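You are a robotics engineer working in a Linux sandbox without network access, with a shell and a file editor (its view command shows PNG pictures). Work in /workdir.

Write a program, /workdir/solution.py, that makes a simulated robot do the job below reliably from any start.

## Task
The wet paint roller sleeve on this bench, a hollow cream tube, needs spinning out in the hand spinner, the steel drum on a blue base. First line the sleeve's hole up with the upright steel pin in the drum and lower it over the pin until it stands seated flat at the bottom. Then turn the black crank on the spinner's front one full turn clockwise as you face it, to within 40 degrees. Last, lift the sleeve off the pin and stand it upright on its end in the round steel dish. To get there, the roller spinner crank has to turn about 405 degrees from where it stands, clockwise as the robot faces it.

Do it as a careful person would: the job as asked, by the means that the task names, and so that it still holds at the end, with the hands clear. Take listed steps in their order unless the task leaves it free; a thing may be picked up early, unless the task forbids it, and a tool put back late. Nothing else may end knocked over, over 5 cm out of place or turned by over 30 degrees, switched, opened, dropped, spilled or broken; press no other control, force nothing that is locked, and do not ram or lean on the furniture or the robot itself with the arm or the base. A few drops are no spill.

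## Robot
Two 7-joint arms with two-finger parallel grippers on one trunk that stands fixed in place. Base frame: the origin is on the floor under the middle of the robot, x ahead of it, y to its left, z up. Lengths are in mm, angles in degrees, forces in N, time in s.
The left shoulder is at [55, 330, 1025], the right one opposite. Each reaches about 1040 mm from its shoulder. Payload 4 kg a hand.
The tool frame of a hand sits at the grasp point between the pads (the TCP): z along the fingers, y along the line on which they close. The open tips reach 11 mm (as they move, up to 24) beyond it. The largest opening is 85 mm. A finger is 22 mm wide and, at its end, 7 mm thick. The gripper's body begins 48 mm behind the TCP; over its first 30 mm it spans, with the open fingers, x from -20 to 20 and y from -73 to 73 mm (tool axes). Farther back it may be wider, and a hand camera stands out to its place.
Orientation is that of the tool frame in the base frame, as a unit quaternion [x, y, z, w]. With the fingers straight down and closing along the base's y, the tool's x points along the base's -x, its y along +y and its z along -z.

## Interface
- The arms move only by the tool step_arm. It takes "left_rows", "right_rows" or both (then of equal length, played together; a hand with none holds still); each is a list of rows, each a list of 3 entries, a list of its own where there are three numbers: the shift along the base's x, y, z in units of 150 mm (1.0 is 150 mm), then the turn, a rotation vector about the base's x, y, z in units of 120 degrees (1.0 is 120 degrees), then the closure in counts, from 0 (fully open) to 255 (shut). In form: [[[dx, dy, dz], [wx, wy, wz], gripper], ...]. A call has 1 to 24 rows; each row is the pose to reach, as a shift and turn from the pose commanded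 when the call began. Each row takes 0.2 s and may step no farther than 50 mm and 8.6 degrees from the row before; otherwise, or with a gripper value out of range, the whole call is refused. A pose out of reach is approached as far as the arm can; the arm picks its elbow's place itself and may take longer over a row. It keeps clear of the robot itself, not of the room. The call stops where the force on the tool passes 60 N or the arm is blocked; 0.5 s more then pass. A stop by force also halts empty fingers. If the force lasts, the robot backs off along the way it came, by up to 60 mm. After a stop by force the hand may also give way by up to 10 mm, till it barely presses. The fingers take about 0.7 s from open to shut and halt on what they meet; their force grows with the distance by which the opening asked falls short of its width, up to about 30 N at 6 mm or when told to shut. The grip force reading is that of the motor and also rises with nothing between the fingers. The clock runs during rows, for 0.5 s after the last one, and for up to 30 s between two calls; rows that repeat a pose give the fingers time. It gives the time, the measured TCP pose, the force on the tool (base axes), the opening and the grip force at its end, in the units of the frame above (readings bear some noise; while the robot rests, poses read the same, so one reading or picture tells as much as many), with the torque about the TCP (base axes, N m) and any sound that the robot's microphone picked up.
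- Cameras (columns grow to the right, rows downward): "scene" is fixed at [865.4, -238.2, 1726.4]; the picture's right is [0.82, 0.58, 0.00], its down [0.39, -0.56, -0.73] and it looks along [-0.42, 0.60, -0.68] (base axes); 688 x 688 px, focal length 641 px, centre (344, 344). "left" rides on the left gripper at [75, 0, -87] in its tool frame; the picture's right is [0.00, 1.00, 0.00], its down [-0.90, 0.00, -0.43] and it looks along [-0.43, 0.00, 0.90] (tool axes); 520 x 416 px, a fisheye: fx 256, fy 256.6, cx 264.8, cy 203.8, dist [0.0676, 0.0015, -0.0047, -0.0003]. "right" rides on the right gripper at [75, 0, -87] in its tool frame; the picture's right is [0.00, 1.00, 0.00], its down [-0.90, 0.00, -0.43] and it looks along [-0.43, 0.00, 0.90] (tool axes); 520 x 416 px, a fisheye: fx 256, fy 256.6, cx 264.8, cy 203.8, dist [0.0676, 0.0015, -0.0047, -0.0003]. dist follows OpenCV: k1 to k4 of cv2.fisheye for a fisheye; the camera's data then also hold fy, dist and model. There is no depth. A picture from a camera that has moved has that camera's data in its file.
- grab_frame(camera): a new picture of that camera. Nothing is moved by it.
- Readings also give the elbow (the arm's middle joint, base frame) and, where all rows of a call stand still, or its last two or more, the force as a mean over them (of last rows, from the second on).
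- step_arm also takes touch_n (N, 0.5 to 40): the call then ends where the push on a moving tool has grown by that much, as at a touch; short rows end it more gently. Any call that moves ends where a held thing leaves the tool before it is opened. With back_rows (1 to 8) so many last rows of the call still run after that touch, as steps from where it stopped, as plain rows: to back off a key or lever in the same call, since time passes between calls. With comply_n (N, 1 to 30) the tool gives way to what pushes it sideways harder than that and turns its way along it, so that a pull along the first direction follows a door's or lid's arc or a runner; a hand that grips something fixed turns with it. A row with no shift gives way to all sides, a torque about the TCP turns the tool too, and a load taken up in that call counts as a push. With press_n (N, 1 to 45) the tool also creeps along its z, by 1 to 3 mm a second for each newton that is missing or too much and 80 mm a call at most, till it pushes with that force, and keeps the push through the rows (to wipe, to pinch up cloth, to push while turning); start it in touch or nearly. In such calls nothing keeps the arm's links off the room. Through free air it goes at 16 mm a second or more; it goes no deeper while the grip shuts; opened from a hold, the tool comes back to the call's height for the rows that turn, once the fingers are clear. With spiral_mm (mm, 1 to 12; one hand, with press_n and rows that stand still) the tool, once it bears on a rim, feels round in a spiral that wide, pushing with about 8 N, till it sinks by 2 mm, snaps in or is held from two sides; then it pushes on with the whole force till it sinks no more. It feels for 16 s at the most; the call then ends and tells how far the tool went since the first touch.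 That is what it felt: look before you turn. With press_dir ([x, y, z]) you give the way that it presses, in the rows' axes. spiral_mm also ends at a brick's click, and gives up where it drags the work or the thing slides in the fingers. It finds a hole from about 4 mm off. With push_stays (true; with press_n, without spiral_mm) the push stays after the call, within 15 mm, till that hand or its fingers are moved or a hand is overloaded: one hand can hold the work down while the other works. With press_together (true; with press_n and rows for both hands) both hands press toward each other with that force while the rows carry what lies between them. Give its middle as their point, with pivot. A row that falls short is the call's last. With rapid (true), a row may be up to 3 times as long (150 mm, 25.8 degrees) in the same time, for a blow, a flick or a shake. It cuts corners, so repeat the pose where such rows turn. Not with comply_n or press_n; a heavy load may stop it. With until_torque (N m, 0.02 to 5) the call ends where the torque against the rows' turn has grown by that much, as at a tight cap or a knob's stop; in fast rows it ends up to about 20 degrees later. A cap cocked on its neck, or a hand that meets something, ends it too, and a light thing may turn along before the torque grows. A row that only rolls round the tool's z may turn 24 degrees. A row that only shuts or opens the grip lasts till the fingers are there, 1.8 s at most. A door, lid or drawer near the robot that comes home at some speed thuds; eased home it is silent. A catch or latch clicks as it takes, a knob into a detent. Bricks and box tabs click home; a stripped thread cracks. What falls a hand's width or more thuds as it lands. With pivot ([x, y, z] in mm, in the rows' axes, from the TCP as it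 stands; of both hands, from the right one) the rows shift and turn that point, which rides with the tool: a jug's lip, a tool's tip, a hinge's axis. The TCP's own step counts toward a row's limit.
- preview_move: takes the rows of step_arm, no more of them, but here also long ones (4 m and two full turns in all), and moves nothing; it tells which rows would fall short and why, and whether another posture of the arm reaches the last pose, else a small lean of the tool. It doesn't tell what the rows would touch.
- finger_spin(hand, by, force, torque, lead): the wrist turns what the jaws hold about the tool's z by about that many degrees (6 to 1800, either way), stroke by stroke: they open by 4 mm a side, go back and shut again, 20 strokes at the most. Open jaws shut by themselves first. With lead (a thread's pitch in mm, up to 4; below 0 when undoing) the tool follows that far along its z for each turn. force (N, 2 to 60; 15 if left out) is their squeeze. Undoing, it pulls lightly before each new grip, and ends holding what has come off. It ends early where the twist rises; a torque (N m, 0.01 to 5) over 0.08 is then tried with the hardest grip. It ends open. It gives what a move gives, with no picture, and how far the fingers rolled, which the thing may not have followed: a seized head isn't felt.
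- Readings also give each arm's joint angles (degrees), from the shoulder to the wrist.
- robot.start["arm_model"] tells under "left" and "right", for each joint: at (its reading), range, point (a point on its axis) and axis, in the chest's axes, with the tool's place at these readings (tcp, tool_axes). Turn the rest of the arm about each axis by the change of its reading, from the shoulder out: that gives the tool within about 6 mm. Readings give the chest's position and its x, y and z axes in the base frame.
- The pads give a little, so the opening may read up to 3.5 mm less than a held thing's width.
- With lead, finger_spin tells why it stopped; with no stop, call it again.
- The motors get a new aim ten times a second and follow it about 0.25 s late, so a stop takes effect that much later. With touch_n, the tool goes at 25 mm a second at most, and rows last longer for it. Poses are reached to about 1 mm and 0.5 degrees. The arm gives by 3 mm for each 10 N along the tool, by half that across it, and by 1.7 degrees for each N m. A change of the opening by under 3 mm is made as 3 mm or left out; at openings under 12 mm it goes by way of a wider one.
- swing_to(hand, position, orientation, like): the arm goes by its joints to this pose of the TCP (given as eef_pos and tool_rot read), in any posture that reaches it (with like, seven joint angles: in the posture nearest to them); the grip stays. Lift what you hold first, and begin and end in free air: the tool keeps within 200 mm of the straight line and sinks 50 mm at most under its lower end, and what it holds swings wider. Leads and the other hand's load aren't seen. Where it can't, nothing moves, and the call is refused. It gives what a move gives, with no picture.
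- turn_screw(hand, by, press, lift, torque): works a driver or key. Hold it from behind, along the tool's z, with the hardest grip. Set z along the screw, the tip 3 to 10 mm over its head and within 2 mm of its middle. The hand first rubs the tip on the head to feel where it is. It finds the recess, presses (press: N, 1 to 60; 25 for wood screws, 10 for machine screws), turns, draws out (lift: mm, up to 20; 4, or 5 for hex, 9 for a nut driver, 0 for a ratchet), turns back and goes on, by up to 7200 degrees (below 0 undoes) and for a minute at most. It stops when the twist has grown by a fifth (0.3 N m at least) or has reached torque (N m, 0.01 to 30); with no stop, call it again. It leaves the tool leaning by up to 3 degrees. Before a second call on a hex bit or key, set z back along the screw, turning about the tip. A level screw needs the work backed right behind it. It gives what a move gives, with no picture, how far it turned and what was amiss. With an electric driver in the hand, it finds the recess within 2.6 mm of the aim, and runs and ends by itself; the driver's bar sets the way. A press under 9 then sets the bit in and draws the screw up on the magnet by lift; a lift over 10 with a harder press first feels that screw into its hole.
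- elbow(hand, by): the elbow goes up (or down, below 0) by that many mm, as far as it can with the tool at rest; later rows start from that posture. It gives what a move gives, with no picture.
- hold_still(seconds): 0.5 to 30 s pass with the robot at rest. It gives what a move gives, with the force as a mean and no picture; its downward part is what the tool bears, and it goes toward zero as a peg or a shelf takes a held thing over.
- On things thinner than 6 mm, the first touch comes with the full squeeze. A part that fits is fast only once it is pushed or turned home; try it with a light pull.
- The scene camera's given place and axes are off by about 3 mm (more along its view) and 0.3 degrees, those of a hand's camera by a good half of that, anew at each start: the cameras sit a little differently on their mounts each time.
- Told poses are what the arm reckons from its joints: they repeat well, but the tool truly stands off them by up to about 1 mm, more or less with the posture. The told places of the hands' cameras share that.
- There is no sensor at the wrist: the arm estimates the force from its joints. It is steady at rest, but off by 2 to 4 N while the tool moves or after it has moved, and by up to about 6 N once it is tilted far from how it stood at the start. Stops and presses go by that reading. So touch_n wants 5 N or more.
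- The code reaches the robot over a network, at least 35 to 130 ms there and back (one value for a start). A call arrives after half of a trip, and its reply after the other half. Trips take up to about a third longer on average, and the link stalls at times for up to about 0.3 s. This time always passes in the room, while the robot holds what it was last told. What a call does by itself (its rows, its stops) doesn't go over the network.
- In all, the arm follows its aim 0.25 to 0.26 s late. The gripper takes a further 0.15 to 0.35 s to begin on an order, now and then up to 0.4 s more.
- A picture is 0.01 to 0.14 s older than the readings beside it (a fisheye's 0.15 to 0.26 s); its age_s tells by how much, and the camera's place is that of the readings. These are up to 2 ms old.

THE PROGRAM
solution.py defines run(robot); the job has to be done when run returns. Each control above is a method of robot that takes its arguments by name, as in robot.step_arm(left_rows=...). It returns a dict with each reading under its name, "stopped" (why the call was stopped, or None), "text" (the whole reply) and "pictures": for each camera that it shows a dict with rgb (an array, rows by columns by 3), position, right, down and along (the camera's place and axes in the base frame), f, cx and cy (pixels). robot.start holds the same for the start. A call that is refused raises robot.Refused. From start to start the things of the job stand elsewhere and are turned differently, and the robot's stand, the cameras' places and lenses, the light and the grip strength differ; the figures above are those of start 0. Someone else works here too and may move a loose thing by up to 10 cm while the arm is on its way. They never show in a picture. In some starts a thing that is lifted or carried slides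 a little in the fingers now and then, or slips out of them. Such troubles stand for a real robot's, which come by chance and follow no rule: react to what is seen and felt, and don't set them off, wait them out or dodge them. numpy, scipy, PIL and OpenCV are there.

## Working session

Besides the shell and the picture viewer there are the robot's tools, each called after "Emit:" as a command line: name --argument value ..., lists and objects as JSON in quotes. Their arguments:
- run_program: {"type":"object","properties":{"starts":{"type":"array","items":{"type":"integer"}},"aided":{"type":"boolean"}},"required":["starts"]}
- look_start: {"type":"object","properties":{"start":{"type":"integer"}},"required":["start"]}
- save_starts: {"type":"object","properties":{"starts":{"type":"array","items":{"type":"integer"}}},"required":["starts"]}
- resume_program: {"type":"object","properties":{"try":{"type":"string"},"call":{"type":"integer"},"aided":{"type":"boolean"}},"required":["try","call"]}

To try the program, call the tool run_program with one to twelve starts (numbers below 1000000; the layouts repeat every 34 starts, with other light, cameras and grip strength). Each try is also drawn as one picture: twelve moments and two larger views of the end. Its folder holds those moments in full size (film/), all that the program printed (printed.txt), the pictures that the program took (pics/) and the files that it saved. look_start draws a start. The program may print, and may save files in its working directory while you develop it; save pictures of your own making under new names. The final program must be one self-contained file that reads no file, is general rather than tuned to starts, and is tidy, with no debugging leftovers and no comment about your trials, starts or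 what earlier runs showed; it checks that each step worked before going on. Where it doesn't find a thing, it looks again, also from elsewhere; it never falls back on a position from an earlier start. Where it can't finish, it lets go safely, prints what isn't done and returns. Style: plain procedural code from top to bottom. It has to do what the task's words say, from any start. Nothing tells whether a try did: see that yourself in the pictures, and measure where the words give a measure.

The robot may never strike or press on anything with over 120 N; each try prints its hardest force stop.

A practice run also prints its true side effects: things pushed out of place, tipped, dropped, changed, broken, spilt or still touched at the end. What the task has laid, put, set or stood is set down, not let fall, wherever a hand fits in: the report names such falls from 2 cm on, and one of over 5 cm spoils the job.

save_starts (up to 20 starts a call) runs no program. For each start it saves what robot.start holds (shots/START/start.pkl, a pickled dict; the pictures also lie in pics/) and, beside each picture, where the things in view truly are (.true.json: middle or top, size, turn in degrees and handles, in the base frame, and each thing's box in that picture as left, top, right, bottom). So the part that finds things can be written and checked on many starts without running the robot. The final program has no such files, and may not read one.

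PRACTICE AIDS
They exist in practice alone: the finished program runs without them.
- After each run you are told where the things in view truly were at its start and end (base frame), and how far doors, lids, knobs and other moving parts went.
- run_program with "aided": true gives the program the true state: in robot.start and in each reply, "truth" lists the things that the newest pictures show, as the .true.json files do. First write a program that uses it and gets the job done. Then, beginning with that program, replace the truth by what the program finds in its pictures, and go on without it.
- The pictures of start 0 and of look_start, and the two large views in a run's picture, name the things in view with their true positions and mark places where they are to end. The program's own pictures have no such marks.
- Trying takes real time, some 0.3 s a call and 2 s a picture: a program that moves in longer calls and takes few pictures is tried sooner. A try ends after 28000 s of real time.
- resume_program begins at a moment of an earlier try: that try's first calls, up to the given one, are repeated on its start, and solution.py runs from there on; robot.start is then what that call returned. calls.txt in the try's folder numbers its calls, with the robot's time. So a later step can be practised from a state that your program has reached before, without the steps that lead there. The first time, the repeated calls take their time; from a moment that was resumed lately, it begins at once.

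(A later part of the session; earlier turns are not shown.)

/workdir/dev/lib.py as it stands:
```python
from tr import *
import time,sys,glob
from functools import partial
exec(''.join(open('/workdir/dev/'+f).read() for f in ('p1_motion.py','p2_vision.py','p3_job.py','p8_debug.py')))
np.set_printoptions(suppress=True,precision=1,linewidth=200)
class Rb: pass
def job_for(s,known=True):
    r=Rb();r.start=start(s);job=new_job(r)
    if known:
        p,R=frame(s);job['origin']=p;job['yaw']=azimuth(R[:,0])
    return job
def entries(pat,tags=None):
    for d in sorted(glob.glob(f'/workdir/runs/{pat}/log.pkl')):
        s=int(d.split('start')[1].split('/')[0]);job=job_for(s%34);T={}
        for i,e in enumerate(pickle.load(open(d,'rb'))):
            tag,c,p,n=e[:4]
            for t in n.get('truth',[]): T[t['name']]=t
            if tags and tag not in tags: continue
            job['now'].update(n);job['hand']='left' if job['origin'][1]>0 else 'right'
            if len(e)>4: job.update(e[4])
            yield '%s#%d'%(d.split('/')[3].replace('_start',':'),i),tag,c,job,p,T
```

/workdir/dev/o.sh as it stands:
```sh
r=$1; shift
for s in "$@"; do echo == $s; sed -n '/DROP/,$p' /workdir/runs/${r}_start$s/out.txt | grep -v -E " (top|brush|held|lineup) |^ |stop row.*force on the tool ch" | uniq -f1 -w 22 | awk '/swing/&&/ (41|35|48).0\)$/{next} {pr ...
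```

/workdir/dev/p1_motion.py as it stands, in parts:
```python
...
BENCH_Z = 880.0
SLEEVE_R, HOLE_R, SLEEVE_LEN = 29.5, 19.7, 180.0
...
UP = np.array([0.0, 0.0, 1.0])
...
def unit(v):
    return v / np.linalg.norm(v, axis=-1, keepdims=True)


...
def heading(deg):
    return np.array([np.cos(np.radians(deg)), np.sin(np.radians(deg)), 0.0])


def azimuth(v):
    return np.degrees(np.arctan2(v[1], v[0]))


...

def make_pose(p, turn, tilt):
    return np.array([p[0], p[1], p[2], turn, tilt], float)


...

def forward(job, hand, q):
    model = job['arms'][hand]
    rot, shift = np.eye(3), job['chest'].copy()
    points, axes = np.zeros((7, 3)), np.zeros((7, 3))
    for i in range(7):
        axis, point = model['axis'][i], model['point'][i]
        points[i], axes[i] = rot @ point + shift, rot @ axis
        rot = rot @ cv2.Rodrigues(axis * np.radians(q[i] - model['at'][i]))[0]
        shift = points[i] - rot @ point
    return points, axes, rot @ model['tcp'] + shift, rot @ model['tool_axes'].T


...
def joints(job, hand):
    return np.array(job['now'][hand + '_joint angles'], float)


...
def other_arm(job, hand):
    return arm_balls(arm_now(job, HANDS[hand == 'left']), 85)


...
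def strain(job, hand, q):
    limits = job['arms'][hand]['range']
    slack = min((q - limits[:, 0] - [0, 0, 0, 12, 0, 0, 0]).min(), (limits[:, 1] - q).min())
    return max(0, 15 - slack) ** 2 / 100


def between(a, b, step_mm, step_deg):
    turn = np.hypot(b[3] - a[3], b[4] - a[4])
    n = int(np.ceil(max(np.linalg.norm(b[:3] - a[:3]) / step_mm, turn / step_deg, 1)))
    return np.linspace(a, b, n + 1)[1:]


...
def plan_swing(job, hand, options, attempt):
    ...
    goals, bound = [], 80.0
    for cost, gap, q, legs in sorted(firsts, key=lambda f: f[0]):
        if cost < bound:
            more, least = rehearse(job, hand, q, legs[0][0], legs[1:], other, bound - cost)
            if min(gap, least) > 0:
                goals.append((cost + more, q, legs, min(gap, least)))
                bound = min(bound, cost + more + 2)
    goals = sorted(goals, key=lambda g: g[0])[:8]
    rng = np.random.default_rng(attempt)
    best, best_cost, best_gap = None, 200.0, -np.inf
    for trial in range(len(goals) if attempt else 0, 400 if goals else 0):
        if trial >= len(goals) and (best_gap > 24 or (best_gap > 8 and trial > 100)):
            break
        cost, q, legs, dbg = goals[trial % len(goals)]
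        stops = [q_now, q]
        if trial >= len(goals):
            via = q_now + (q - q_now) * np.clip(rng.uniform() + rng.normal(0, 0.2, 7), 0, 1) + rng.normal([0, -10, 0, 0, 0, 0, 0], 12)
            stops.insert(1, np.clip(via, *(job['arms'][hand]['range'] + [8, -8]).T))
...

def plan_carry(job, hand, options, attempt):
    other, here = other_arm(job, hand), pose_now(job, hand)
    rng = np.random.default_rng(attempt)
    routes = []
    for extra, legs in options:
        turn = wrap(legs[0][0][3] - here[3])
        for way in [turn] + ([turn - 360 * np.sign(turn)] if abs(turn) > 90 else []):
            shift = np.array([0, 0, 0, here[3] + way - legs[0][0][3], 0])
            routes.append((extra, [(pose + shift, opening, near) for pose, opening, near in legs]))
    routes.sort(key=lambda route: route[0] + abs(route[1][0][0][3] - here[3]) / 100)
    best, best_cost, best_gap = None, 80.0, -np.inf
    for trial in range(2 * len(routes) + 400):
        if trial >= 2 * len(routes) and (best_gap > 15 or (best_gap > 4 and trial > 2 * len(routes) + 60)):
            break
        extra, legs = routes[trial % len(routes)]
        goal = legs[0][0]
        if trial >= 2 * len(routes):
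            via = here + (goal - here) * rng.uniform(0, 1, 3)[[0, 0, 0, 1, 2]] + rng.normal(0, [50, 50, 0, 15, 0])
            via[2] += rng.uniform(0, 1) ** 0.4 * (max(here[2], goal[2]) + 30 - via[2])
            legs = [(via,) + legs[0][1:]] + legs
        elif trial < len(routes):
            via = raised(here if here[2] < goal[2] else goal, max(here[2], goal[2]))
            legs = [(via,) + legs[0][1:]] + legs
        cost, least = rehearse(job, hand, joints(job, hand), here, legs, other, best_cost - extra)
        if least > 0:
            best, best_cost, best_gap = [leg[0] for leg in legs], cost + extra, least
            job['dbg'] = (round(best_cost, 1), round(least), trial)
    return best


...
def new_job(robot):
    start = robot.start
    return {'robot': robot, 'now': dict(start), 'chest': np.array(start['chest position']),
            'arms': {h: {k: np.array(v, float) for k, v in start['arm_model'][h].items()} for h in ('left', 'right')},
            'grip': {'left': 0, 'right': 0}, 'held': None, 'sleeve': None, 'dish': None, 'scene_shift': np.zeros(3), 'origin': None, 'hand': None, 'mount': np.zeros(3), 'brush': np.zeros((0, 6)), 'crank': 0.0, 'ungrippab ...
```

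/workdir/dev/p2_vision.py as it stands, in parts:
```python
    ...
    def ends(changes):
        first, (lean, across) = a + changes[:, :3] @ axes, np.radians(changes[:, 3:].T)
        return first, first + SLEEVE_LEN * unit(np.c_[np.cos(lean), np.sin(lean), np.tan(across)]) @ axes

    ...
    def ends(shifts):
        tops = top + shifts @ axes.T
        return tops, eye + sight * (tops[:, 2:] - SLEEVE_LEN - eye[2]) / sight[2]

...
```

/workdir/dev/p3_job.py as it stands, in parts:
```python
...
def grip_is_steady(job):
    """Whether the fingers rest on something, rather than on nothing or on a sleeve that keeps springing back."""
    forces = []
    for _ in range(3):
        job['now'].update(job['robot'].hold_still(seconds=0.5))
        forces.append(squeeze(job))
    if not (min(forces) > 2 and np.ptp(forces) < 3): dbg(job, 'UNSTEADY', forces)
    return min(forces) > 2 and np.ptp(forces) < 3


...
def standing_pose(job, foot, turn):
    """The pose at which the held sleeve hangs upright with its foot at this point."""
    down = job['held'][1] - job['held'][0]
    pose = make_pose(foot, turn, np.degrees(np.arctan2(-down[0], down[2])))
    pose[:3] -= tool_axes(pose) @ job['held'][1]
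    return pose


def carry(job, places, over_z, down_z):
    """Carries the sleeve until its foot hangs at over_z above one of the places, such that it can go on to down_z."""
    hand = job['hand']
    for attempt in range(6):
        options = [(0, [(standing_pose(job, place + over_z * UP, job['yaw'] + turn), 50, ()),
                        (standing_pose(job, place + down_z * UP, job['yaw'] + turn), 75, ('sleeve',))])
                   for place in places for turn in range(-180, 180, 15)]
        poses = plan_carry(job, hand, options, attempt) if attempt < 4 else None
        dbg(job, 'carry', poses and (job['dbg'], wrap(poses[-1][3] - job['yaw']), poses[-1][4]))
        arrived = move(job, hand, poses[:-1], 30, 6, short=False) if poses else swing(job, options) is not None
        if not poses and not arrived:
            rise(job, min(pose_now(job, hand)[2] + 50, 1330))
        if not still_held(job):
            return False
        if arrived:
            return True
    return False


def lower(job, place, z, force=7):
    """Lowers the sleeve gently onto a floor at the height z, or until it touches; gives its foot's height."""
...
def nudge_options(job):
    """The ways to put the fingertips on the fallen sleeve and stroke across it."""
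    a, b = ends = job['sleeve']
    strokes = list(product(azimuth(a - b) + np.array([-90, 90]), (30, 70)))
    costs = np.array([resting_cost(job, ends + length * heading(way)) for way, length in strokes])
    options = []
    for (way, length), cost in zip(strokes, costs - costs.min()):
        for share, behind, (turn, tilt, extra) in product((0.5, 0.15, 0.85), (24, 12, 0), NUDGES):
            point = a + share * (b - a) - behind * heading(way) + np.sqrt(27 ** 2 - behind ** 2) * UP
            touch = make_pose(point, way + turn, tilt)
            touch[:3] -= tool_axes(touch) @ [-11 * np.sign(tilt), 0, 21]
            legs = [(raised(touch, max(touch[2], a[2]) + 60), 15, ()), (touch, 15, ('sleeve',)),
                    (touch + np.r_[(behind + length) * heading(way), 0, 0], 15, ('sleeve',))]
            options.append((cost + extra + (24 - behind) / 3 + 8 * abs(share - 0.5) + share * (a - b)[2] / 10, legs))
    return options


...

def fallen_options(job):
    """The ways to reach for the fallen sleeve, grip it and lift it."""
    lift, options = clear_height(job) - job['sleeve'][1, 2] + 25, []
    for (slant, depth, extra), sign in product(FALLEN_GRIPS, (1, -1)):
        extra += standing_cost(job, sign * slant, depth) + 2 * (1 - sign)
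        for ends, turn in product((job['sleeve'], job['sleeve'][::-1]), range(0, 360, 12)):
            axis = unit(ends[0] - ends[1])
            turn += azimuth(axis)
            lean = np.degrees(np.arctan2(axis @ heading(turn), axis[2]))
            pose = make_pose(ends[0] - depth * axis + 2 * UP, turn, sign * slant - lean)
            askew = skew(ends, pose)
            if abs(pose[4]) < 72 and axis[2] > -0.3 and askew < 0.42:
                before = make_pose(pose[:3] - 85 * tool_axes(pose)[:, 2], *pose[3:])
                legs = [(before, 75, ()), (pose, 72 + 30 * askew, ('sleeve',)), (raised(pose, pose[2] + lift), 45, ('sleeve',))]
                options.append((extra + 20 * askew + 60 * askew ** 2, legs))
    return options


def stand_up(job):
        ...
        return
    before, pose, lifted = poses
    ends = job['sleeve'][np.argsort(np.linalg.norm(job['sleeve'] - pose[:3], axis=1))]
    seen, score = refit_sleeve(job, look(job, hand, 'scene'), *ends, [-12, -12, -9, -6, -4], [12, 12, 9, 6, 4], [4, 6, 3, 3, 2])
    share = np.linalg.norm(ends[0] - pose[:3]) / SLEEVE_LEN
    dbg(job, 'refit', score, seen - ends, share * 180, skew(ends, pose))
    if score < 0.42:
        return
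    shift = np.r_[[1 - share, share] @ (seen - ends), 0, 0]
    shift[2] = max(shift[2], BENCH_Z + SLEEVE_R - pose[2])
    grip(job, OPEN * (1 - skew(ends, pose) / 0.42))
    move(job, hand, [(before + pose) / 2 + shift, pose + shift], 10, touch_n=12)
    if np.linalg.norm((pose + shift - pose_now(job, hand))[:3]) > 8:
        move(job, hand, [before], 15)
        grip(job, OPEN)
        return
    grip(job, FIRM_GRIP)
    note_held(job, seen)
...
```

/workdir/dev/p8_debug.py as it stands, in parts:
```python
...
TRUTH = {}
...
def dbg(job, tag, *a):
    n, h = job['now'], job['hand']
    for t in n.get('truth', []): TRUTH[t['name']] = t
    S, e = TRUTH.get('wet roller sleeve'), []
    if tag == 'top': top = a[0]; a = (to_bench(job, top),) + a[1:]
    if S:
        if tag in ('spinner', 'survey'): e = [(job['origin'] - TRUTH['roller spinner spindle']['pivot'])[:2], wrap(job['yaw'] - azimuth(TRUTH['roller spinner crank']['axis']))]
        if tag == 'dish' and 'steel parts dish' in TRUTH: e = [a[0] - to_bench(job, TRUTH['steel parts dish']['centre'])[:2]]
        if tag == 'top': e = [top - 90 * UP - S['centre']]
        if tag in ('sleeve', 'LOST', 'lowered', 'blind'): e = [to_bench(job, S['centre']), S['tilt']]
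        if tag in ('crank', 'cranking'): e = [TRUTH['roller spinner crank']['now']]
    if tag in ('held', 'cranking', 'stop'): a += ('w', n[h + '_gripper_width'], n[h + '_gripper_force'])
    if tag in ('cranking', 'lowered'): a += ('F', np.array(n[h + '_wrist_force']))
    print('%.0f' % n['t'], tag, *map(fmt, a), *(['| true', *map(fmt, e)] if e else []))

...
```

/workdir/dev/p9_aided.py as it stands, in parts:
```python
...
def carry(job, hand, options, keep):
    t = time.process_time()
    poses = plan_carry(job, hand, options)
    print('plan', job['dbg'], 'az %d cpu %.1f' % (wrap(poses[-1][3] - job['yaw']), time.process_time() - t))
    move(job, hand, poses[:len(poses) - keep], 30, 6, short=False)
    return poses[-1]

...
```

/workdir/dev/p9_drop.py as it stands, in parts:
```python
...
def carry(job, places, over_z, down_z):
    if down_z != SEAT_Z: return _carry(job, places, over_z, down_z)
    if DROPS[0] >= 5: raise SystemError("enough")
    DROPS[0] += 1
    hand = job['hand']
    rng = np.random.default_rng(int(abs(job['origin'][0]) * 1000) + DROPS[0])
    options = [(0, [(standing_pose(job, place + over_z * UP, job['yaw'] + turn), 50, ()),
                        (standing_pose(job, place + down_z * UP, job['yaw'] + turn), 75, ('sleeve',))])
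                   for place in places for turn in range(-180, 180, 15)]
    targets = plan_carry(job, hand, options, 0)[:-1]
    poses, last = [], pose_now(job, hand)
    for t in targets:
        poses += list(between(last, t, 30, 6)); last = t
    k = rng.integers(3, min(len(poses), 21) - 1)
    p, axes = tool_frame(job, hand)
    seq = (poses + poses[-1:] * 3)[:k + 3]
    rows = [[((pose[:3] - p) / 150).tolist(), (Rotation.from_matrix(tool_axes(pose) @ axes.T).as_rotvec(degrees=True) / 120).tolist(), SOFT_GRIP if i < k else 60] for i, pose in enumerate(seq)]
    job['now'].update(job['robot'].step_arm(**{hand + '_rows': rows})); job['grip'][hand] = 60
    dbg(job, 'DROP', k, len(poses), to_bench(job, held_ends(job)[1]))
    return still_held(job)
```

```bash
cd /workdir/dev; python3 - <<'EOF'
def rep(s,a,b,n=1):
    assert s.count(a)>=1,a
    return s.replace(a,b)
s=open('p1_motion.py').read()
i=s.index("def make_pose(p, turn, tilt):"); j=s.index("def forward(job, hand, q):")
s=s[:i]+'''def make_pose(p, turn=0, tilt=0, roll=0):
    """A pose of the hand: the fingers lean by tilt from straight down toward the heading turn, and sideways by roll."""
    return np.array([p[0], p[1], p[2], turn, tilt, roll], float)


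def raised(pose, z):
    return make_pose([pose[0], pose[1], z], *pose[3:])


def tool_axes(pose):
    out, side = heading(pose[3]), heading(pose[3] - 90)
    (sin_tilt, sin_roll), (cos_tilt, cos_roll) = np.sin(np.radians(pose[4:])), np.cos(np.radians(pose[4:]))
    up = cos_roll * UP - sin_roll * side
    return np.array([cos_tilt * out + sin_tilt * up, cos_roll * side + sin_roll * UP, sin_tilt * out - cos_tilt * up]).T


def tool_frame(job, hand):
    now = job['now']
    return np.array(now[hand + '_eef_pos']), Rotation.from_quat(now[hand + '_tool_rot']).as_matrix()


def pose_now(job, hand):
    p, axes = tool_frame(job, hand)
    turn = azimuth(axes[:, 1]) + 90
    out = heading(turn) @ axes
    return make_pose(p, turn, *np.degrees([np.arctan2(out[2], out[0]), np.arcsin(axes[2, 1])]))


'''+s[j:]
s=rep(s,"turn = np.hypot(b[3] - a[3], b[4] - a[4])","turn = np.linalg.norm((b - a)[3:]) * (1 + max(abs(a[5]), abs(b[5])) / 120)")
s=rep(s,"shift = np.array([0, 0, 0, here[3] + way - legs[0][0][3], 0])","shift = make_pose([0, 0, 0], here[3] + way - legs[0][0][3])")
s=rep(s,"[[0, 0, 0, 1, 2]] + rng.normal(0, [50, 50, 0, 15, 0])","[[0, 0, 0, 1, 2, 2]] + rng.normal(0, [50, 50, 0, 15, 0, 0])")
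s=rep(s,"    return max(0, 15 - slack) ** 2 / 100\n","    return max(0, 15 - slack) ** 2 / 100 + max(0, abs(q[1]) - 70) ** 2 / 10\n")
s=rep(s,"    rng = np.random.default_rng(attempt)\n    best, best_cost","    rng = job['random']\n    best, best_cost")
s=rep(s,"def plan_carry(job, hand, options, attempt):\n    other, here = other_arm(job, hand), pose_now(job, hand)\n    rng = np.random.default_rng(attempt)\n","def plan_carry(job, hand, options):\n    other, here, rng = other_arm(job, hand), pose_now(job, hand), job['random']\n")
s=rep(s,"'ungrippable': []}","'ungrippable': [], 'random': np.random.default_rng(0)}")
open('p1_motion.py','w').write(s)
s=open('p3_job.py').read()
s=rep(s,"plan_carry(job, hand, options, attempt)","plan_carry(job, hand, options)")
s=rep(s,"        if arrived:\n","        if arrived and abs(standing_pose(job, places[0], 0)[4] - pose_now(job, hand)[4]) < 6:\n")
s=rep(s,"(touch + np.r_[(behind + length) * heading(way), 0, 0], 15","(touch + make_pose((behind + length) * heading(way)), 15")
s=rep(s,"shift = np.r_[[1 - share, share] @ (seen - ends), 0, 0]\n    shift[2] = max(shift[2], BENCH_Z + SLEEVE_R - pose[2])","shift = make_pose([1 - share, share] @ (seen - ends))\n    shift[2] = max(shift[2], lowest_grip(pose[5]) - pose[2])")
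s=rep(s,'''        for ends, turn in product((job['sleeve'], job['sleeve'][::-1]), range(0, 360, 12)):
            axis = unit(ends[0] - ends[1])
            turn += azimuth(axis)
            lean = np.degrees(np.arctan2(axis @ heading(turn), axis[2]))
            pose = make_pose(ends[0] - depth * axis + 2 * UP, turn, sign * slant - lean)
''','''        for ends, turn, roll in product((job['sleeve'], job['sleeve'][::-1]), range(0, 360, 12), (0, -20, 20)):
            axis = unit(ends[0] - ends[1])
            pose = make_pose(ends[0] - depth * axis, azimuth(axis) + turn, 0, roll)
            out, _, down = axis @ tool_axes(pose)
            pose[2], pose[4] = max(pose[2], lowest_grip(roll)), sign * slant - np.degrees(np.arctan2(out, -down))
''')
s=rep(s,"extra + 20 * askew + 60 * askew ** 2, legs","extra + 20 * askew + 60 * askew ** 2 + abs(roll) / 5, legs")
s=rep(s,"def fallen_options(job):",'''def lowest_grip(roll):
    """The least height of a grip at which the lower finger stays off the bench."""
    return BENCH_Z + SLEEVE_R + abs(roll) / 4


def fallen_options(job):''')
s=rep(s,'''        for _ in range(3):
            if lower(job, place, BENCH_Z) < BENCH_Z + 12:
                break
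''','''        if lower(job, place, BENCH_Z) > BENCH_Z + 12:
            lower(job, place, BENCH_Z, 10)
''')
open('p3_job.py','w').write(s)
s=open('p9_drop.py').read()
s=rep(s,"plan_carry(job, hand, options, 0)","plan_carry(job, hand, options)")
s=rep(s,"rng.integers(3, min(len(poses), 21) - 1)","rng.integers(1 + len(poses) // 6, 2 + min(len(poses), 21) // 2)")
open('p9_drop.py','w').write(s)
s=open('p8_debug.py').read()
s=rep(s,"if tag in ('spinner', 'survey'):","if tag in ('spinner', 'survey') and 'roller spinner spindle' in TRUTH and 'roller spinner crank' in TRUTH:")
open('p8_debug.py','w').write(s)
EOF
sh build.sh p9_drop.py; python3 - <<'EOF'
from lib import *
R=sorted((round(abs(joints(job,job['hand'])[1])),name,tag) for name,tag,c,job,p,T in entries('020*') if c!='scene');print(R[-5:])
import copy
for k in range(3):
    P=make_pose([1,2,3],*np.random.uniform(-80,80,3));j={'now':{'a_eef_pos':P[:3],'a_tool_rot':Rotation.from_matrix(tool_axes(P)).as_quat()}};print(np.abs(pose_now(j,'a')-P).max(),np.linalg.det(tool_axes(P)))
EOF
(python3 t_cover2.py 1 0.42 NONE > cover2.txt 2>&1 &)
```

```text
[(56, '020:20#4', 'see_top'), (57, '020:32#1', 'survey'), (59, '020:19#1', 'survey'), (59, '020:22#1', 'survey'), (59, '020:30#1', 'survey')]
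1.4210854715202004e-14 1.0
7.105427357601002e-15 1.0
1.4210854715202004e-14 1.0
```

Emit:
run_program --starts '[38,67,59,65]' --aided true

```text
start 38: the program ran to its end; ended at 548 s after 272 calls; force stops 0; side effects: roller sleeve is still touched; roller sleeve was dropped, not set down; wet roller sleeve was let fall 21 cm into its place; picture: runs/027_start38/film.png
truly, at the start (base frame, mm): wet roller sleeve middle [835.0, -121.0, 970.0], turned 37.0 degrees; roller spinner spindle floor top [678.0, -310.0, 1002.0], turned -90.0 degrees; roller spinner crank middle [526.0, -334.0, 999.0], turned to -45.0 degrees (shut 0.0, open 360.0); steel parts dish middle [503.0, -110.0, 901.0], turned -110.0 degrees; paint shaker door middle [561.0, 282.0, 1131.0], turned to 0.0 degrees (shut 0.0, open 110.0); sky blue paint can middle [468.0, 300.0, 941.0], turned -90.0 degrees; white base cup middle [498.0, 570.0, 925.0], turned 0.0 degrees; paint shaker clamp plate middle [738.0, 285.0, 1177.0], slid to 0.0 (shut 0.0, open 50.0); barn red paint can middle [468.0, 170.0, 941.0], turned -90.0 degrees; measuring cup middle [478.0, 690.0, 920.0], turned 0.0 degrees; paint shaker cradle middle [738.0, 285.0, 1084.0], slid to -0.0 (shut -12.0, open 12.0); paint shaker timer dial middle [553.0, 75.0, 1160.0], turned to 0.0 degrees (shut 0.0, open 240.0); roller spinner spindle middle [678.0, -310.0, 1039.0], turned to -180.0 degrees (shut 0.0, open 360.0); paint shaker start button middle [563.0, 100.0, 1070.0], slid to -0.0 (shut 0.0, open 4.0); paint shaker handle middle [738.0, 247.0, 1341.0], turned to 0.0 degrees (shut 0.0, open 1440.0)
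truly, at the end (base frame, mm): wet roller sleeve middle [751.0, -91.0, 1048.0], turned -25.0 degrees; roller spinner spindle floor top [678.0, -310.0, 1002.0], turned -90.0 degrees; roller spinner crank middle [526.0, -334.0, 999.0], turned to -45.0 degrees (shut 0.0, open 360.0); steel parts dish middle [503.0, -110.0, 901.0], turned -110.0 degrees; paint shaker stop button middle [563.0, 50.0, 1070.0], slid to -0.0 (shut 0.0, open 4.0); roller spinner spindle middle [678.0, -310.0, 1039.0], turned to -180.0 degrees (shut 0.0, open 360.0); paint shaker door middle [561.0, 282.0, 1131.0], turned to 0.0 degrees (shut 0.0, open 110.0); paint shaker timer dial middle [553.0, 75.0, 1160.0], turned to 0.0 degrees (shut 0.0, open 240.0); paint shaker start button middle [563.0, 100.0, 1070.0], slid to -0.0 (shut 0.0, open 4.0); paint shaker plug middle [1051.0, -40.0, 1140.0], turned -90.0 degrees; sky blue paint can middle [468.0, 300.0, 941.0], turned -90.0 degrees; scrubbing brush middle [994.0, -167.0, 922.0], turned -90.0 degrees; paint shaker cord middle [1009.0, 14.0, 948.0]; white base cup middle [498.0, 570.0, 925.0], turned 0.0 degrees; paint shaker cradle middle [738.0, 285.0, 1084.0], slid to -0.0 (shut -12.0, open 12.0); paint shaker clamp plate middle [738.0, 285.0, 1177.0], slid to 0.0 (shut 0.0, open 50.0)
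truly, parts that move: roller spinner crank turns from 0 (shut) to 360 (open) degrees: -45 at the start, -45 to -45 on the way, -45 at the end; paint shaker door turns from 0 (shut) to 110 (open) degrees: 0 at the start, 0 to 0 on the way, 0 at the end; paint shaker clamp plate slides from 0 (shut) to 50 (open) mm: 0 at the start, 0 to 0 on the way, 0 at the end; paint shaker cradle slides from -12 (shut) to 12 (open) mm: -0 at the start, -0 to -0 on the way, -0 at the end; paint shaker timer dial turns from 0 (shut) to 240 (open) degrees: 0 at the start, 0 to 0 on the way, 0 at the end; roller spinner spindle turns from 0 (shut) to 360 (open) degrees: -180 at the start, -180 to -180 on the way, -180 at the end; paint shaker start button slides from 0 (shut) to 4 (open) mm: -0 at the start, -0 to -0 on the way, -0 at the end; paint shaker handle turns from 0 (shut) to 1440 (open) degrees: 0 at the start, 0 to 0 on the way, 0 at the end
 lost 6

start 67: the program ran to its end; ended at 332 s after 119 calls; force stops 0; side effects: roller sleeve was dropped, not set down; wet roller sleeve was let fall 15 cm into its place; picture: runs/027_start67/film.png
truly, at the start (base frame, mm): wet roller sleeve middle [674.0, -98.0, 970.0], turned -134.0 degrees; roller spinner spindle floor top [678.0, -260.0, 1002.0], turned -90.0 degrees; roller spinner crank middle [526.0, -284.0, 999.0], turned to -45.0 degrees (shut 0.0, open 360.0); steel parts dish middle [516.0, -7.0, 901.0], turned 169.0 degrees; paint shaker door middle [561.0, 332.0, 1131.0], turned to 0.0 degrees (shut 0.0, open 110.0); sky blue paint can middle [468.0, 350.0, 941.0], turned -90.0 degrees; white base cup middle [498.0, 620.0, 925.0], turned 0.0 degrees; barn red paint can middle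 [468.0, 220.0, 941.0], turned -90.0 degrees; paint shaker clamp plate middle [738.0, 335.0, 1177.0], slid to 0.0 (shut 0.0, open 50.0); paint shaker timer dial middle [553.0, 125.0, 1160.0], turned to 0.0 degrees (shut 0.0, open 240.0); paint shaker start button middle [563.0, 150.0, 1070.0], slid to -0.0 (shut 0.0, open 4.0); paint shaker cradle middle [738.0, 335.0, 1084.0], slid to -0.0 (shut -12.0, open 12.0); measuring cup middle [478.0, 740.0, 920.0], turned 0.0 degrees; paint shaker stop button middle [563.0, 100.0, 1070.0], slid to -0.0 (shut 0.0, open 4.0)
truly, at the end (base frame, mm): wet roller sleeve middle [778.0, -122.0, 973.0], turned 136.0 degrees; roller spinner spindle floor top [678.0, -260.0, 1002.0], turned -90.0 degrees; roller spinner crank middle [526.0, -284.0, 999.0], turned to -45.0 degrees (shut 0.0, open 360.0); steel parts dish middle [516.0, -7.0, 901.0], turned 169.0 degrees; roller spinner spindle middle [678.0, -260.0, 1039.0], turned to -180.0 degrees (shut 0.0, open 360.0); paint shaker door middle [561.0, 332.0, 1131.0], turned to 0.0 degrees (shut 0.0, open 110.0); sky blue paint can middle [468.0, 350.0, 941.0], turned -90.0 degrees; white base cup middle [498.0, 620.0, 925.0], turned 0.0 degrees; barn red paint can middle [468.0, 220.0, 941.0], turned -90.0 degrees; paint shaker timer dial middle [553.0, 125.0, 1160.0], turned to 0.0 degrees (shut 0.0, open 240.0); paint shaker start button middle [563.0, 150.0, 1070.0], slid to -0.0 (shut 0.0, open 4.0); paint shaker cradle middle [738.0, 335.0, 1084.0], slid to -0.0 (shut -12.0, open 12.0); measuring cup middle [478.0, 740.0, 920.0], turned 0.0 degrees; paint shaker stop button middle [563.0, 100.0, 1070.0], slid to -0.0 (shut 0.0, open 4.0)
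truly, parts that move: roller spinner crank turns from 0 (shut) to 360 (open) degrees: -45 at the start, -45 to -45 on the way, -45 at the end; paint shaker door turns from 0 (shut) to 110 (open) degrees: 0 at the start, 0 to 0 on the way, 0 at the end; paint shaker clamp plate slides from 0 (shut) to 50 (open) mm: 0 at the start, 0 to 0 on the way, 0 at the end; paint shaker timer dial turns from 0 (shut) to 240 (open) degrees: 0 at the start, 0 to 0 on the way, 0 at the end; paint shaker start button slides from 0 (shut) to 4 (open) mm: -0 at the start, -0 to -0 on the way, -0 at the end; paint shaker cradle slides from -12 (shut) to 12 (open) mm: -0 at the start, -0 to -0 on the way, -0 at the end; paint shaker stop button slides from 0 (shut) to 4 (open) mm: -0 at the start, -0 to -0 on the way, -0 at the end; roller spinner spindle turns from 0 (shut) to 360 (open) degrees: -180 at the start, -180 to -180 on the way, -180 at the end
Not done: seating the sleeve on the pin, turning the crank, standing the sleeve in the dish. lost 2

start 59: the program ran to its end; ended at 467 s after 270 calls; force stops 0; side effects: roller sleeve is still touched; roller sleeve was dropped, not set down; wet roller sleeve was let fall 18 cm into its place; picture: runs/027_start59/film.png
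truly, at the start (base frame, mm): wet roller sleeve middle [756.0, -44.0, 970.0], turned 76.0 degrees; roller spinner spindle floor top [678.0, -260.0, 1002.0], turned -90.0 degrees; roller spinner crank middle [526.0, -284.0, 999.0], turned to -45.0 degrees (shut 0.0, open 360.0); steel parts dish middle [515.0, -35.0, 901.0], turned 15.0 degrees; paint shaker door middle [561.0, 332.0, 1131.0], turned to 0.0 degrees (shut 0.0, open 110.0); sky blue paint can middle [468.0, 350.0, 941.0], turned -90.0 degrees; white base cup middle [498.0, 620.0, 925.0], turned 0.0 degrees; barn red paint can middle [468.0, 220.0, 941.0], turned -90.0 degrees; paint shaker timer dial middle [553.0, 125.0, 1160.0], turned to 0.0 degrees (shut 0.0, open 240.0); paint shaker start button middle [563.0, 150.0, 1070.0], slid to -0.0 (shut 0.0, open 4.0); roller spinner spindle middle [678.0, -260.0, 1039.0], turned to -180.0 degrees (shut 0.0, open 360.0); paint shaker cradle middle [738.0, 335.0, 1084.0], slid to -0.0 (shut -12.0, open 12.0); measuring cup middle [478.0, 740.0, 920.0], turned 0.0 degrees; paint shaker handle middle [738.0, 297.0, 1341.0], turned to 0.0 degrees (shut 0.0, open 1440.0); paint shaker stop button middle [563.0, 100.0, 1070.0], slid to -0.0 (shut 0.0, open 4.0)
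truly, at the end (base frame, mm): wet roller sleeve middle [697.0, -35.0, 1049.0], turned 173.0 degrees; roller spinner spindle floor top [678.0, -260.0, 1002.0], turned -90.0 degrees; roller spinner crank middle [526.0, -284.0, 999.0], turned to -45.0 degrees (shut 0.0, open 360.0); steel parts dish middle [515.0, -35.0, 901.0], turned 15.0 degrees; paint shaker stop button middle [563.0, 100.0, 1070.0], slid to -0.0 (shut 0.0, open 4.0); paint shaker timer dial middle [553.0, 125.0, 1160.0], turned to 0.0 degrees (shut 0.0, open 240.0); paint shaker start button middle [563.0, 150.0, 1070.0], slid to -0.0 (shut 0.0, open 4.0); roller spinner spindle middle [678.0, -260.0, 1039.0], turned to -180.0 degrees (shut 0.0, open 360.0); paint shaker door middle [561.0, 332.0, 1131.0], turned to 0.0 degrees (shut 0.0, open 110.0); sky blue paint can middle [468.0, 350.0, 941.0], turned -90.0 degrees; paint shaker plug middle [1051.0, 10.0, 1140.0], turned -90.0 degrees; white base cup middle [498.0, 620.0, 925.0], turned 0.0 degrees; paint shaker cord middle [1009.0, 64.0, 948.0]; paint shaker cradle middle [738.0, 335.0, 1084.0], slid to -0.0 (shut -12.0, open 12.0); barn red paint can middle [468.0, 220.0, 941.0], turned -90.0 degrees; scrubbing brush middle [1012.0, -117.0, 922.0], turned -90.0 degrees
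truly, parts that move: roller spinner crank turns from 0 (shut) to 360 (open) degrees: -45 at the start, -45 to -45 on the way, -45 at the end; paint shaker door turns from 0 (shut) to 110 (open) degrees: 0 at the start, 0 to 0 on the way, 0 at the end; paint shaker timer dial turns from 0 (shut) to 240 (open) degrees: 0 at the start, 0 to 0 on the way, 0 at the end; paint shaker start button slides from 0 (shut) to 4 (open) mm: -0 at the start, -0 to -0 on the way, -0 at the end; roller spinner spindle turns from 0 (shut) to 360 (open) degrees: -180 at the start, -180 to -180 on the way, -180 at the end; paint shaker cradle slides from -12 (shut) to 12 (open) mm: -0 at the start, -0 to -0 on the way, -0 at the end; paint shaker handle turns from 0 (shut) to 1440 (open) degrees: 0 at the start, 0 to 0 on the way, 0 at the end; paint shaker stop button slides from 0 (shut) to 4 (open) mm: -0 at the start, -0 to -0 on the way, -0 at the end
 lost 6

start 65: the program ran to its end; ended at 499 s after 262 calls; force stops 0; side effects: roller sleeve is still touched; roller sleeve was dropped, not set down; wet roller sleeve was let fall 23 cm into its place; picture: runs/027_start65/film.png
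truly, at the start (base frame, mm): wet roller sleeve middle [757.0, 619.0, 970.0], turned -146.0 degrees; roller spinner spindle floor top [663.0, 437.0, 1002.0], turned -45.0 degrees; roller spinner crank middle [572.0, 313.0, 999.0], turned to -45.0 degrees (shut 0.0, open 360.0); steel parts dish middle [338.0, 445.0, 901.0], turned -41.0 degrees; paint shaker timer dial middle [303.0, 621.0, 1160.0], turned to 0.0 degrees (shut 0.0, open 240.0); paint shaker stop button middle [328.0, 610.0, 1070.0], slid to -0.0 (shut 0.0, open 4.0); paint shaker start button middle [292.0, 646.0, 1070.0], slid to -0.0 (shut 0.0, open 4.0); barn red paint can middle [175.0, 628.0, 941.0], turned -45.0 degrees; paint shaker door middle [162.0, 773.0, 1131.0], turned to 0.0 degrees (shut 0.0, open 110.0); roller spinner spindle middle [663.0, 437.0, 1039.0], turned to -180.0 degrees (shut 0.0, open 360.0); sky blue paint can middle [84.0, 720.0, 941.0], turned -45.0 degrees
truly, at the end (base frame, mm): wet roller sleeve middle [516.0, 610.0, 1048.0], turned -175.0 degrees; roller spinner spindle floor top [663.0, 437.0, 1002.0], turned -45.0 degrees; roller spinner crank middle [572.0, 313.0, 999.0], turned to -45.0 degrees (shut 0.0, open 360.0); steel parts dish middle [338.0, 445.0, 901.0], turned -41.0 degrees; roller spinner spindle middle [663.0, 437.0, 1039.0], turned to -180.0 degrees (shut 0.0, open 360.0); paint shaker plug middle [736.0, 892.0, 1140.0], turned -45.0 degrees; paint shaker cord middle [668.0, 900.0, 948.0]; barn red paint can middle [175.0, 628.0, 941.0], turned -45.0 degrees; paint shaker door middle [162.0, 773.0, 1131.0], turned to 0.0 degrees (shut 0.0, open 110.0); scrubbing brush middle [827.0, 803.0, 922.0], turned -45.0 degrees
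truly, parts that move: roller spinner crank turns from 0 (shut) to 360 (open) degrees: -45 at the start, -45 to -45 on the way, -45 at the end; paint shaker timer dial turns from 0 (shut) to 240 (open) degrees: 0 at the start, 0 to 0 on the way, 0 at the end; paint shaker stop button slides from 0 (shut) to 4 (open) mm: -0 at the start, -0 to -0 on the way, -0 at the end; paint shaker start button slides from 0 (shut) to 4 (open) mm: -0 at the start, -0 to -0 on the way, -0 at the end; paint shaker door turns from 0 (shut) to 110 (open) degrees: 0 at the start, 0 to 0 on the way, 0 at the end; roller spinner spindle turns from 0 (shut) to 360 (open) degrees: -180 at the start, -180 to -180 on the way, -180 at the end; paint shaker handle turns from 0 (shut) to 1440 (open) degrees: 0 at the start, 0 to 0 on the way, 0 at the end; paint shaker cradle slides from -12 (shut) to 12 (open) mm: -0 at the start, -0 to -0 on the way, -0 at the end
 lost 5
```

```bash
cd /workdir/dev; ls; N=200 sh o.sh 027 67 | tail -120; cat cover2.txt | tail -30
```

```text
build.sh
cover2.txt
crop.py
drops.pkl
fake.py
geo.py
lib.py
m0.jpg
m1.jpg
m2.jpg
mkres.py
o.sh
o.txt
o2.txt
ov.py
ov2.py
p1.bak
p1.bak2
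p1_motion.py
p2.bak
p2.bak2
p2_vision.py
p3.bak
p3.bak2
p3_job.py
p8_debug.py
p9_aided.py
p9_drop.py
p9_exp.py
p9_res.py
p9_tmp.py
rect.py
show.py
stats.py
t_cal.py
t_cover.py
t_cover2.py
t_crank.py
t_dish.py
t_dropsim.py
t_fall.py
t_fall2.py
t_fl.py
t_grip.py
t_held.py
t_held2.py
t_held3.py
t_kk.py
t_par.py
t_reg.py
t_spin.py
t_top.py
t_why.py
tr.py
v.jpg
== 67
51 DROP 9 17 [22.7 80.2 1141.2]
54 LOST | true [26.1 94.7 1203.0] 8
57 sleeve [27.8 98.9 1001.4] 23.1 (0.03 0.21 0.27 0.16 0.31 0.19 0.38 0.18 0.28) | true [26.1 98.7 1202.0] 5
72 sleeve [-177.0 382.4 967.0] 21.4 (0.02 0.19 0.28 0.27 0.27 0.17 0.21 0.27 0.25) | true [71.5 203.9 913.0] 94
88 sleeve [72.7 203.8 912.8] 88.0 (0.06 0.28 0.24 0.52 0.52 0.16 0.22 0.11 0.23) | true [71.5 203.9 913.0] 94
88 swing ((42.6 4 19 1) 73.1 -1.9)
111 refit 0.46 [-1.4 -0.4 3.2 -0.1 -1.0 -0.6] 70.0 0.01
121 carry None
121 swing ((26.9 9 20 2) -180.0 -88.9)
126 REFUSED it found no way there; nothing moved
126 swing ((24.3 9 24 2) -180.0 -88.9)
138 flanks [-0.4 0.4 9.6] 0.61
141 lowered 881.0 F [1.1 -2.1 1.8] | true [152.4 223.4 970.0] 179
146 sleeve [271.0 11.0 916.4] 77.6 (0.03 0.26 0.23 0.33 0.31 0.13 0.31 0.33 0.28) | true [153.4 222.4 970.0] 180
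165 sleeve [153.4 223.9 970.2] 0.00 (0.02 0.41 0.37 0.16 0.14 0.17 0.23 0.27 0.27) | true [153.4 222.4 970.0] 180
186 sleeve [154.0 223.5 969.0] 0.00 (0.06 0.51 0.47 0.24 0.08 0.13 0.17 0.11 0.21) | true [153.4 222.4 970.0] 180
223 DROP 3 14 [90.0 139.2 1080.7]
227 LOST | true [98.9 138.1 973.0] 156
229 sleeve [-65.5 125.3 998.7] 33.7 (0.05 0.20 0.37 0.32 0.31 0.24 0.21 0.20 0.28) | true [98.9 138.1 973.0] 156
247 sleeve [106.8 35.3 1004.3] 57.1 (0.03 0.23 0.20 0.34 0.21 0.22 0.14 0.30 0.24) | true [98.9 138.1 973.0] 156
268 sleeve [124.2 -163.3 975.0] 0.00 (0.06 0.32 0.28 0.17 0.26 0.16 0.22 0.13 0.22) | true [98.9 138.1 973.0] 156
290 sleeve [76.0 -111.7 1000.0] 62.5 (0.08 0.24 0.18 0.31 0.40 0.11 0.18 0.15 0.25) | true [98.9 138.1 973.0] 156
312 sleeve [-55.5 -157.5 897.9] 89.9 (0.04 0.22 0.29 0.33 0.28 0.16 0.22 0.22 0.15) | true [98.9 138.1 973.0] 156
312 swing None
332 sleeve [75.3 143.6 979.8] 27.9 (0.06 0.32 0.37 0.21 0.30 0.20 0.27 0.23 0.19) | true [98.9 138.1 973.0] 156
Not done: seating the sleeve on the pin, turning the crank, standing the sleeve in the dish.
[(('drum', 'grip0'), 17), (('drum', 'tip'), 2), (('drumtop', 'grip0'), 13), (('lean', 'grip0'), 26), (('lean', 'tip'), 9), (('lie', 'NONE'), 9), (('lie', 'grip0'), 219), (('lie', 'grip1'), 19), (('lie', 'grip2'), 6), (('lie', 'grip4'), 1), (('lie', 'grip5'), 1), (('lie', 'grip6'), 1)] tmax 155.06837058067322
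21 s2 sh[-345.  204.] NONE [-52. 121. 916.] [ 15. 288. 908.] [-18 204] [-18 204] [-18 204] [-18 204] [-18 204] [-18 204] [-18 204]
186 s19 sh[-402.   63.] NONE [-131.  302.  954.] [ 42. 298. 907.] [-45 292] [-45 292] [-45 292] [-45 292] [-45 292] [-45 292] [-45 292]
194 s20 sh[-616.  -75.] NONE [288.  94. 908.] [364. -69. 908.] [275 -11] [246 -25] [226 -34] [188 -52] [217 -39] [179 -56] [237 -29]
233 s24 sh[-616.  -75.] NONE [282. 150. 908.] [311. -27. 908.] [275  58] [244  53]
244 s25 sh[-616.  -75.] NONE [-143.  129.  939.] [ 26. 182. 908.] [-59 156] [-59 156] [-59 156] [-59 156] [-59 156] [-59 156] [-59 156]
252 s26 sh[-449.  305.] NONE [-112.  138.  945.] [ 62. 169. 907.] [-26 159] [-26 159] [-26 159] [-26 159] [-26 159] [-26 159] [-26 159]
266 s28 sh[-616.  -75.] NONE [295. 118. 908.] [305. -62. 908.] [278  27] [246  25] [224  24] [202  22] [224  24] [202  22] [180  21]
278 s29 sh[-403.  114.] NONE [-34. 302. 937.] [143. 287. 908.] [ 55 294] [ 55 294] [ 55 294] [ 55 294] [ 55 294] [ 55 294] [ 55 294]
309 s32 sh[-402.   63.] NONE [-126.  302.  949.] [ 49. 301. 907.] [-38 300] [-38 300] [-38 300] [-38 300] [-38 300] [-38 300] [-38 300]
```

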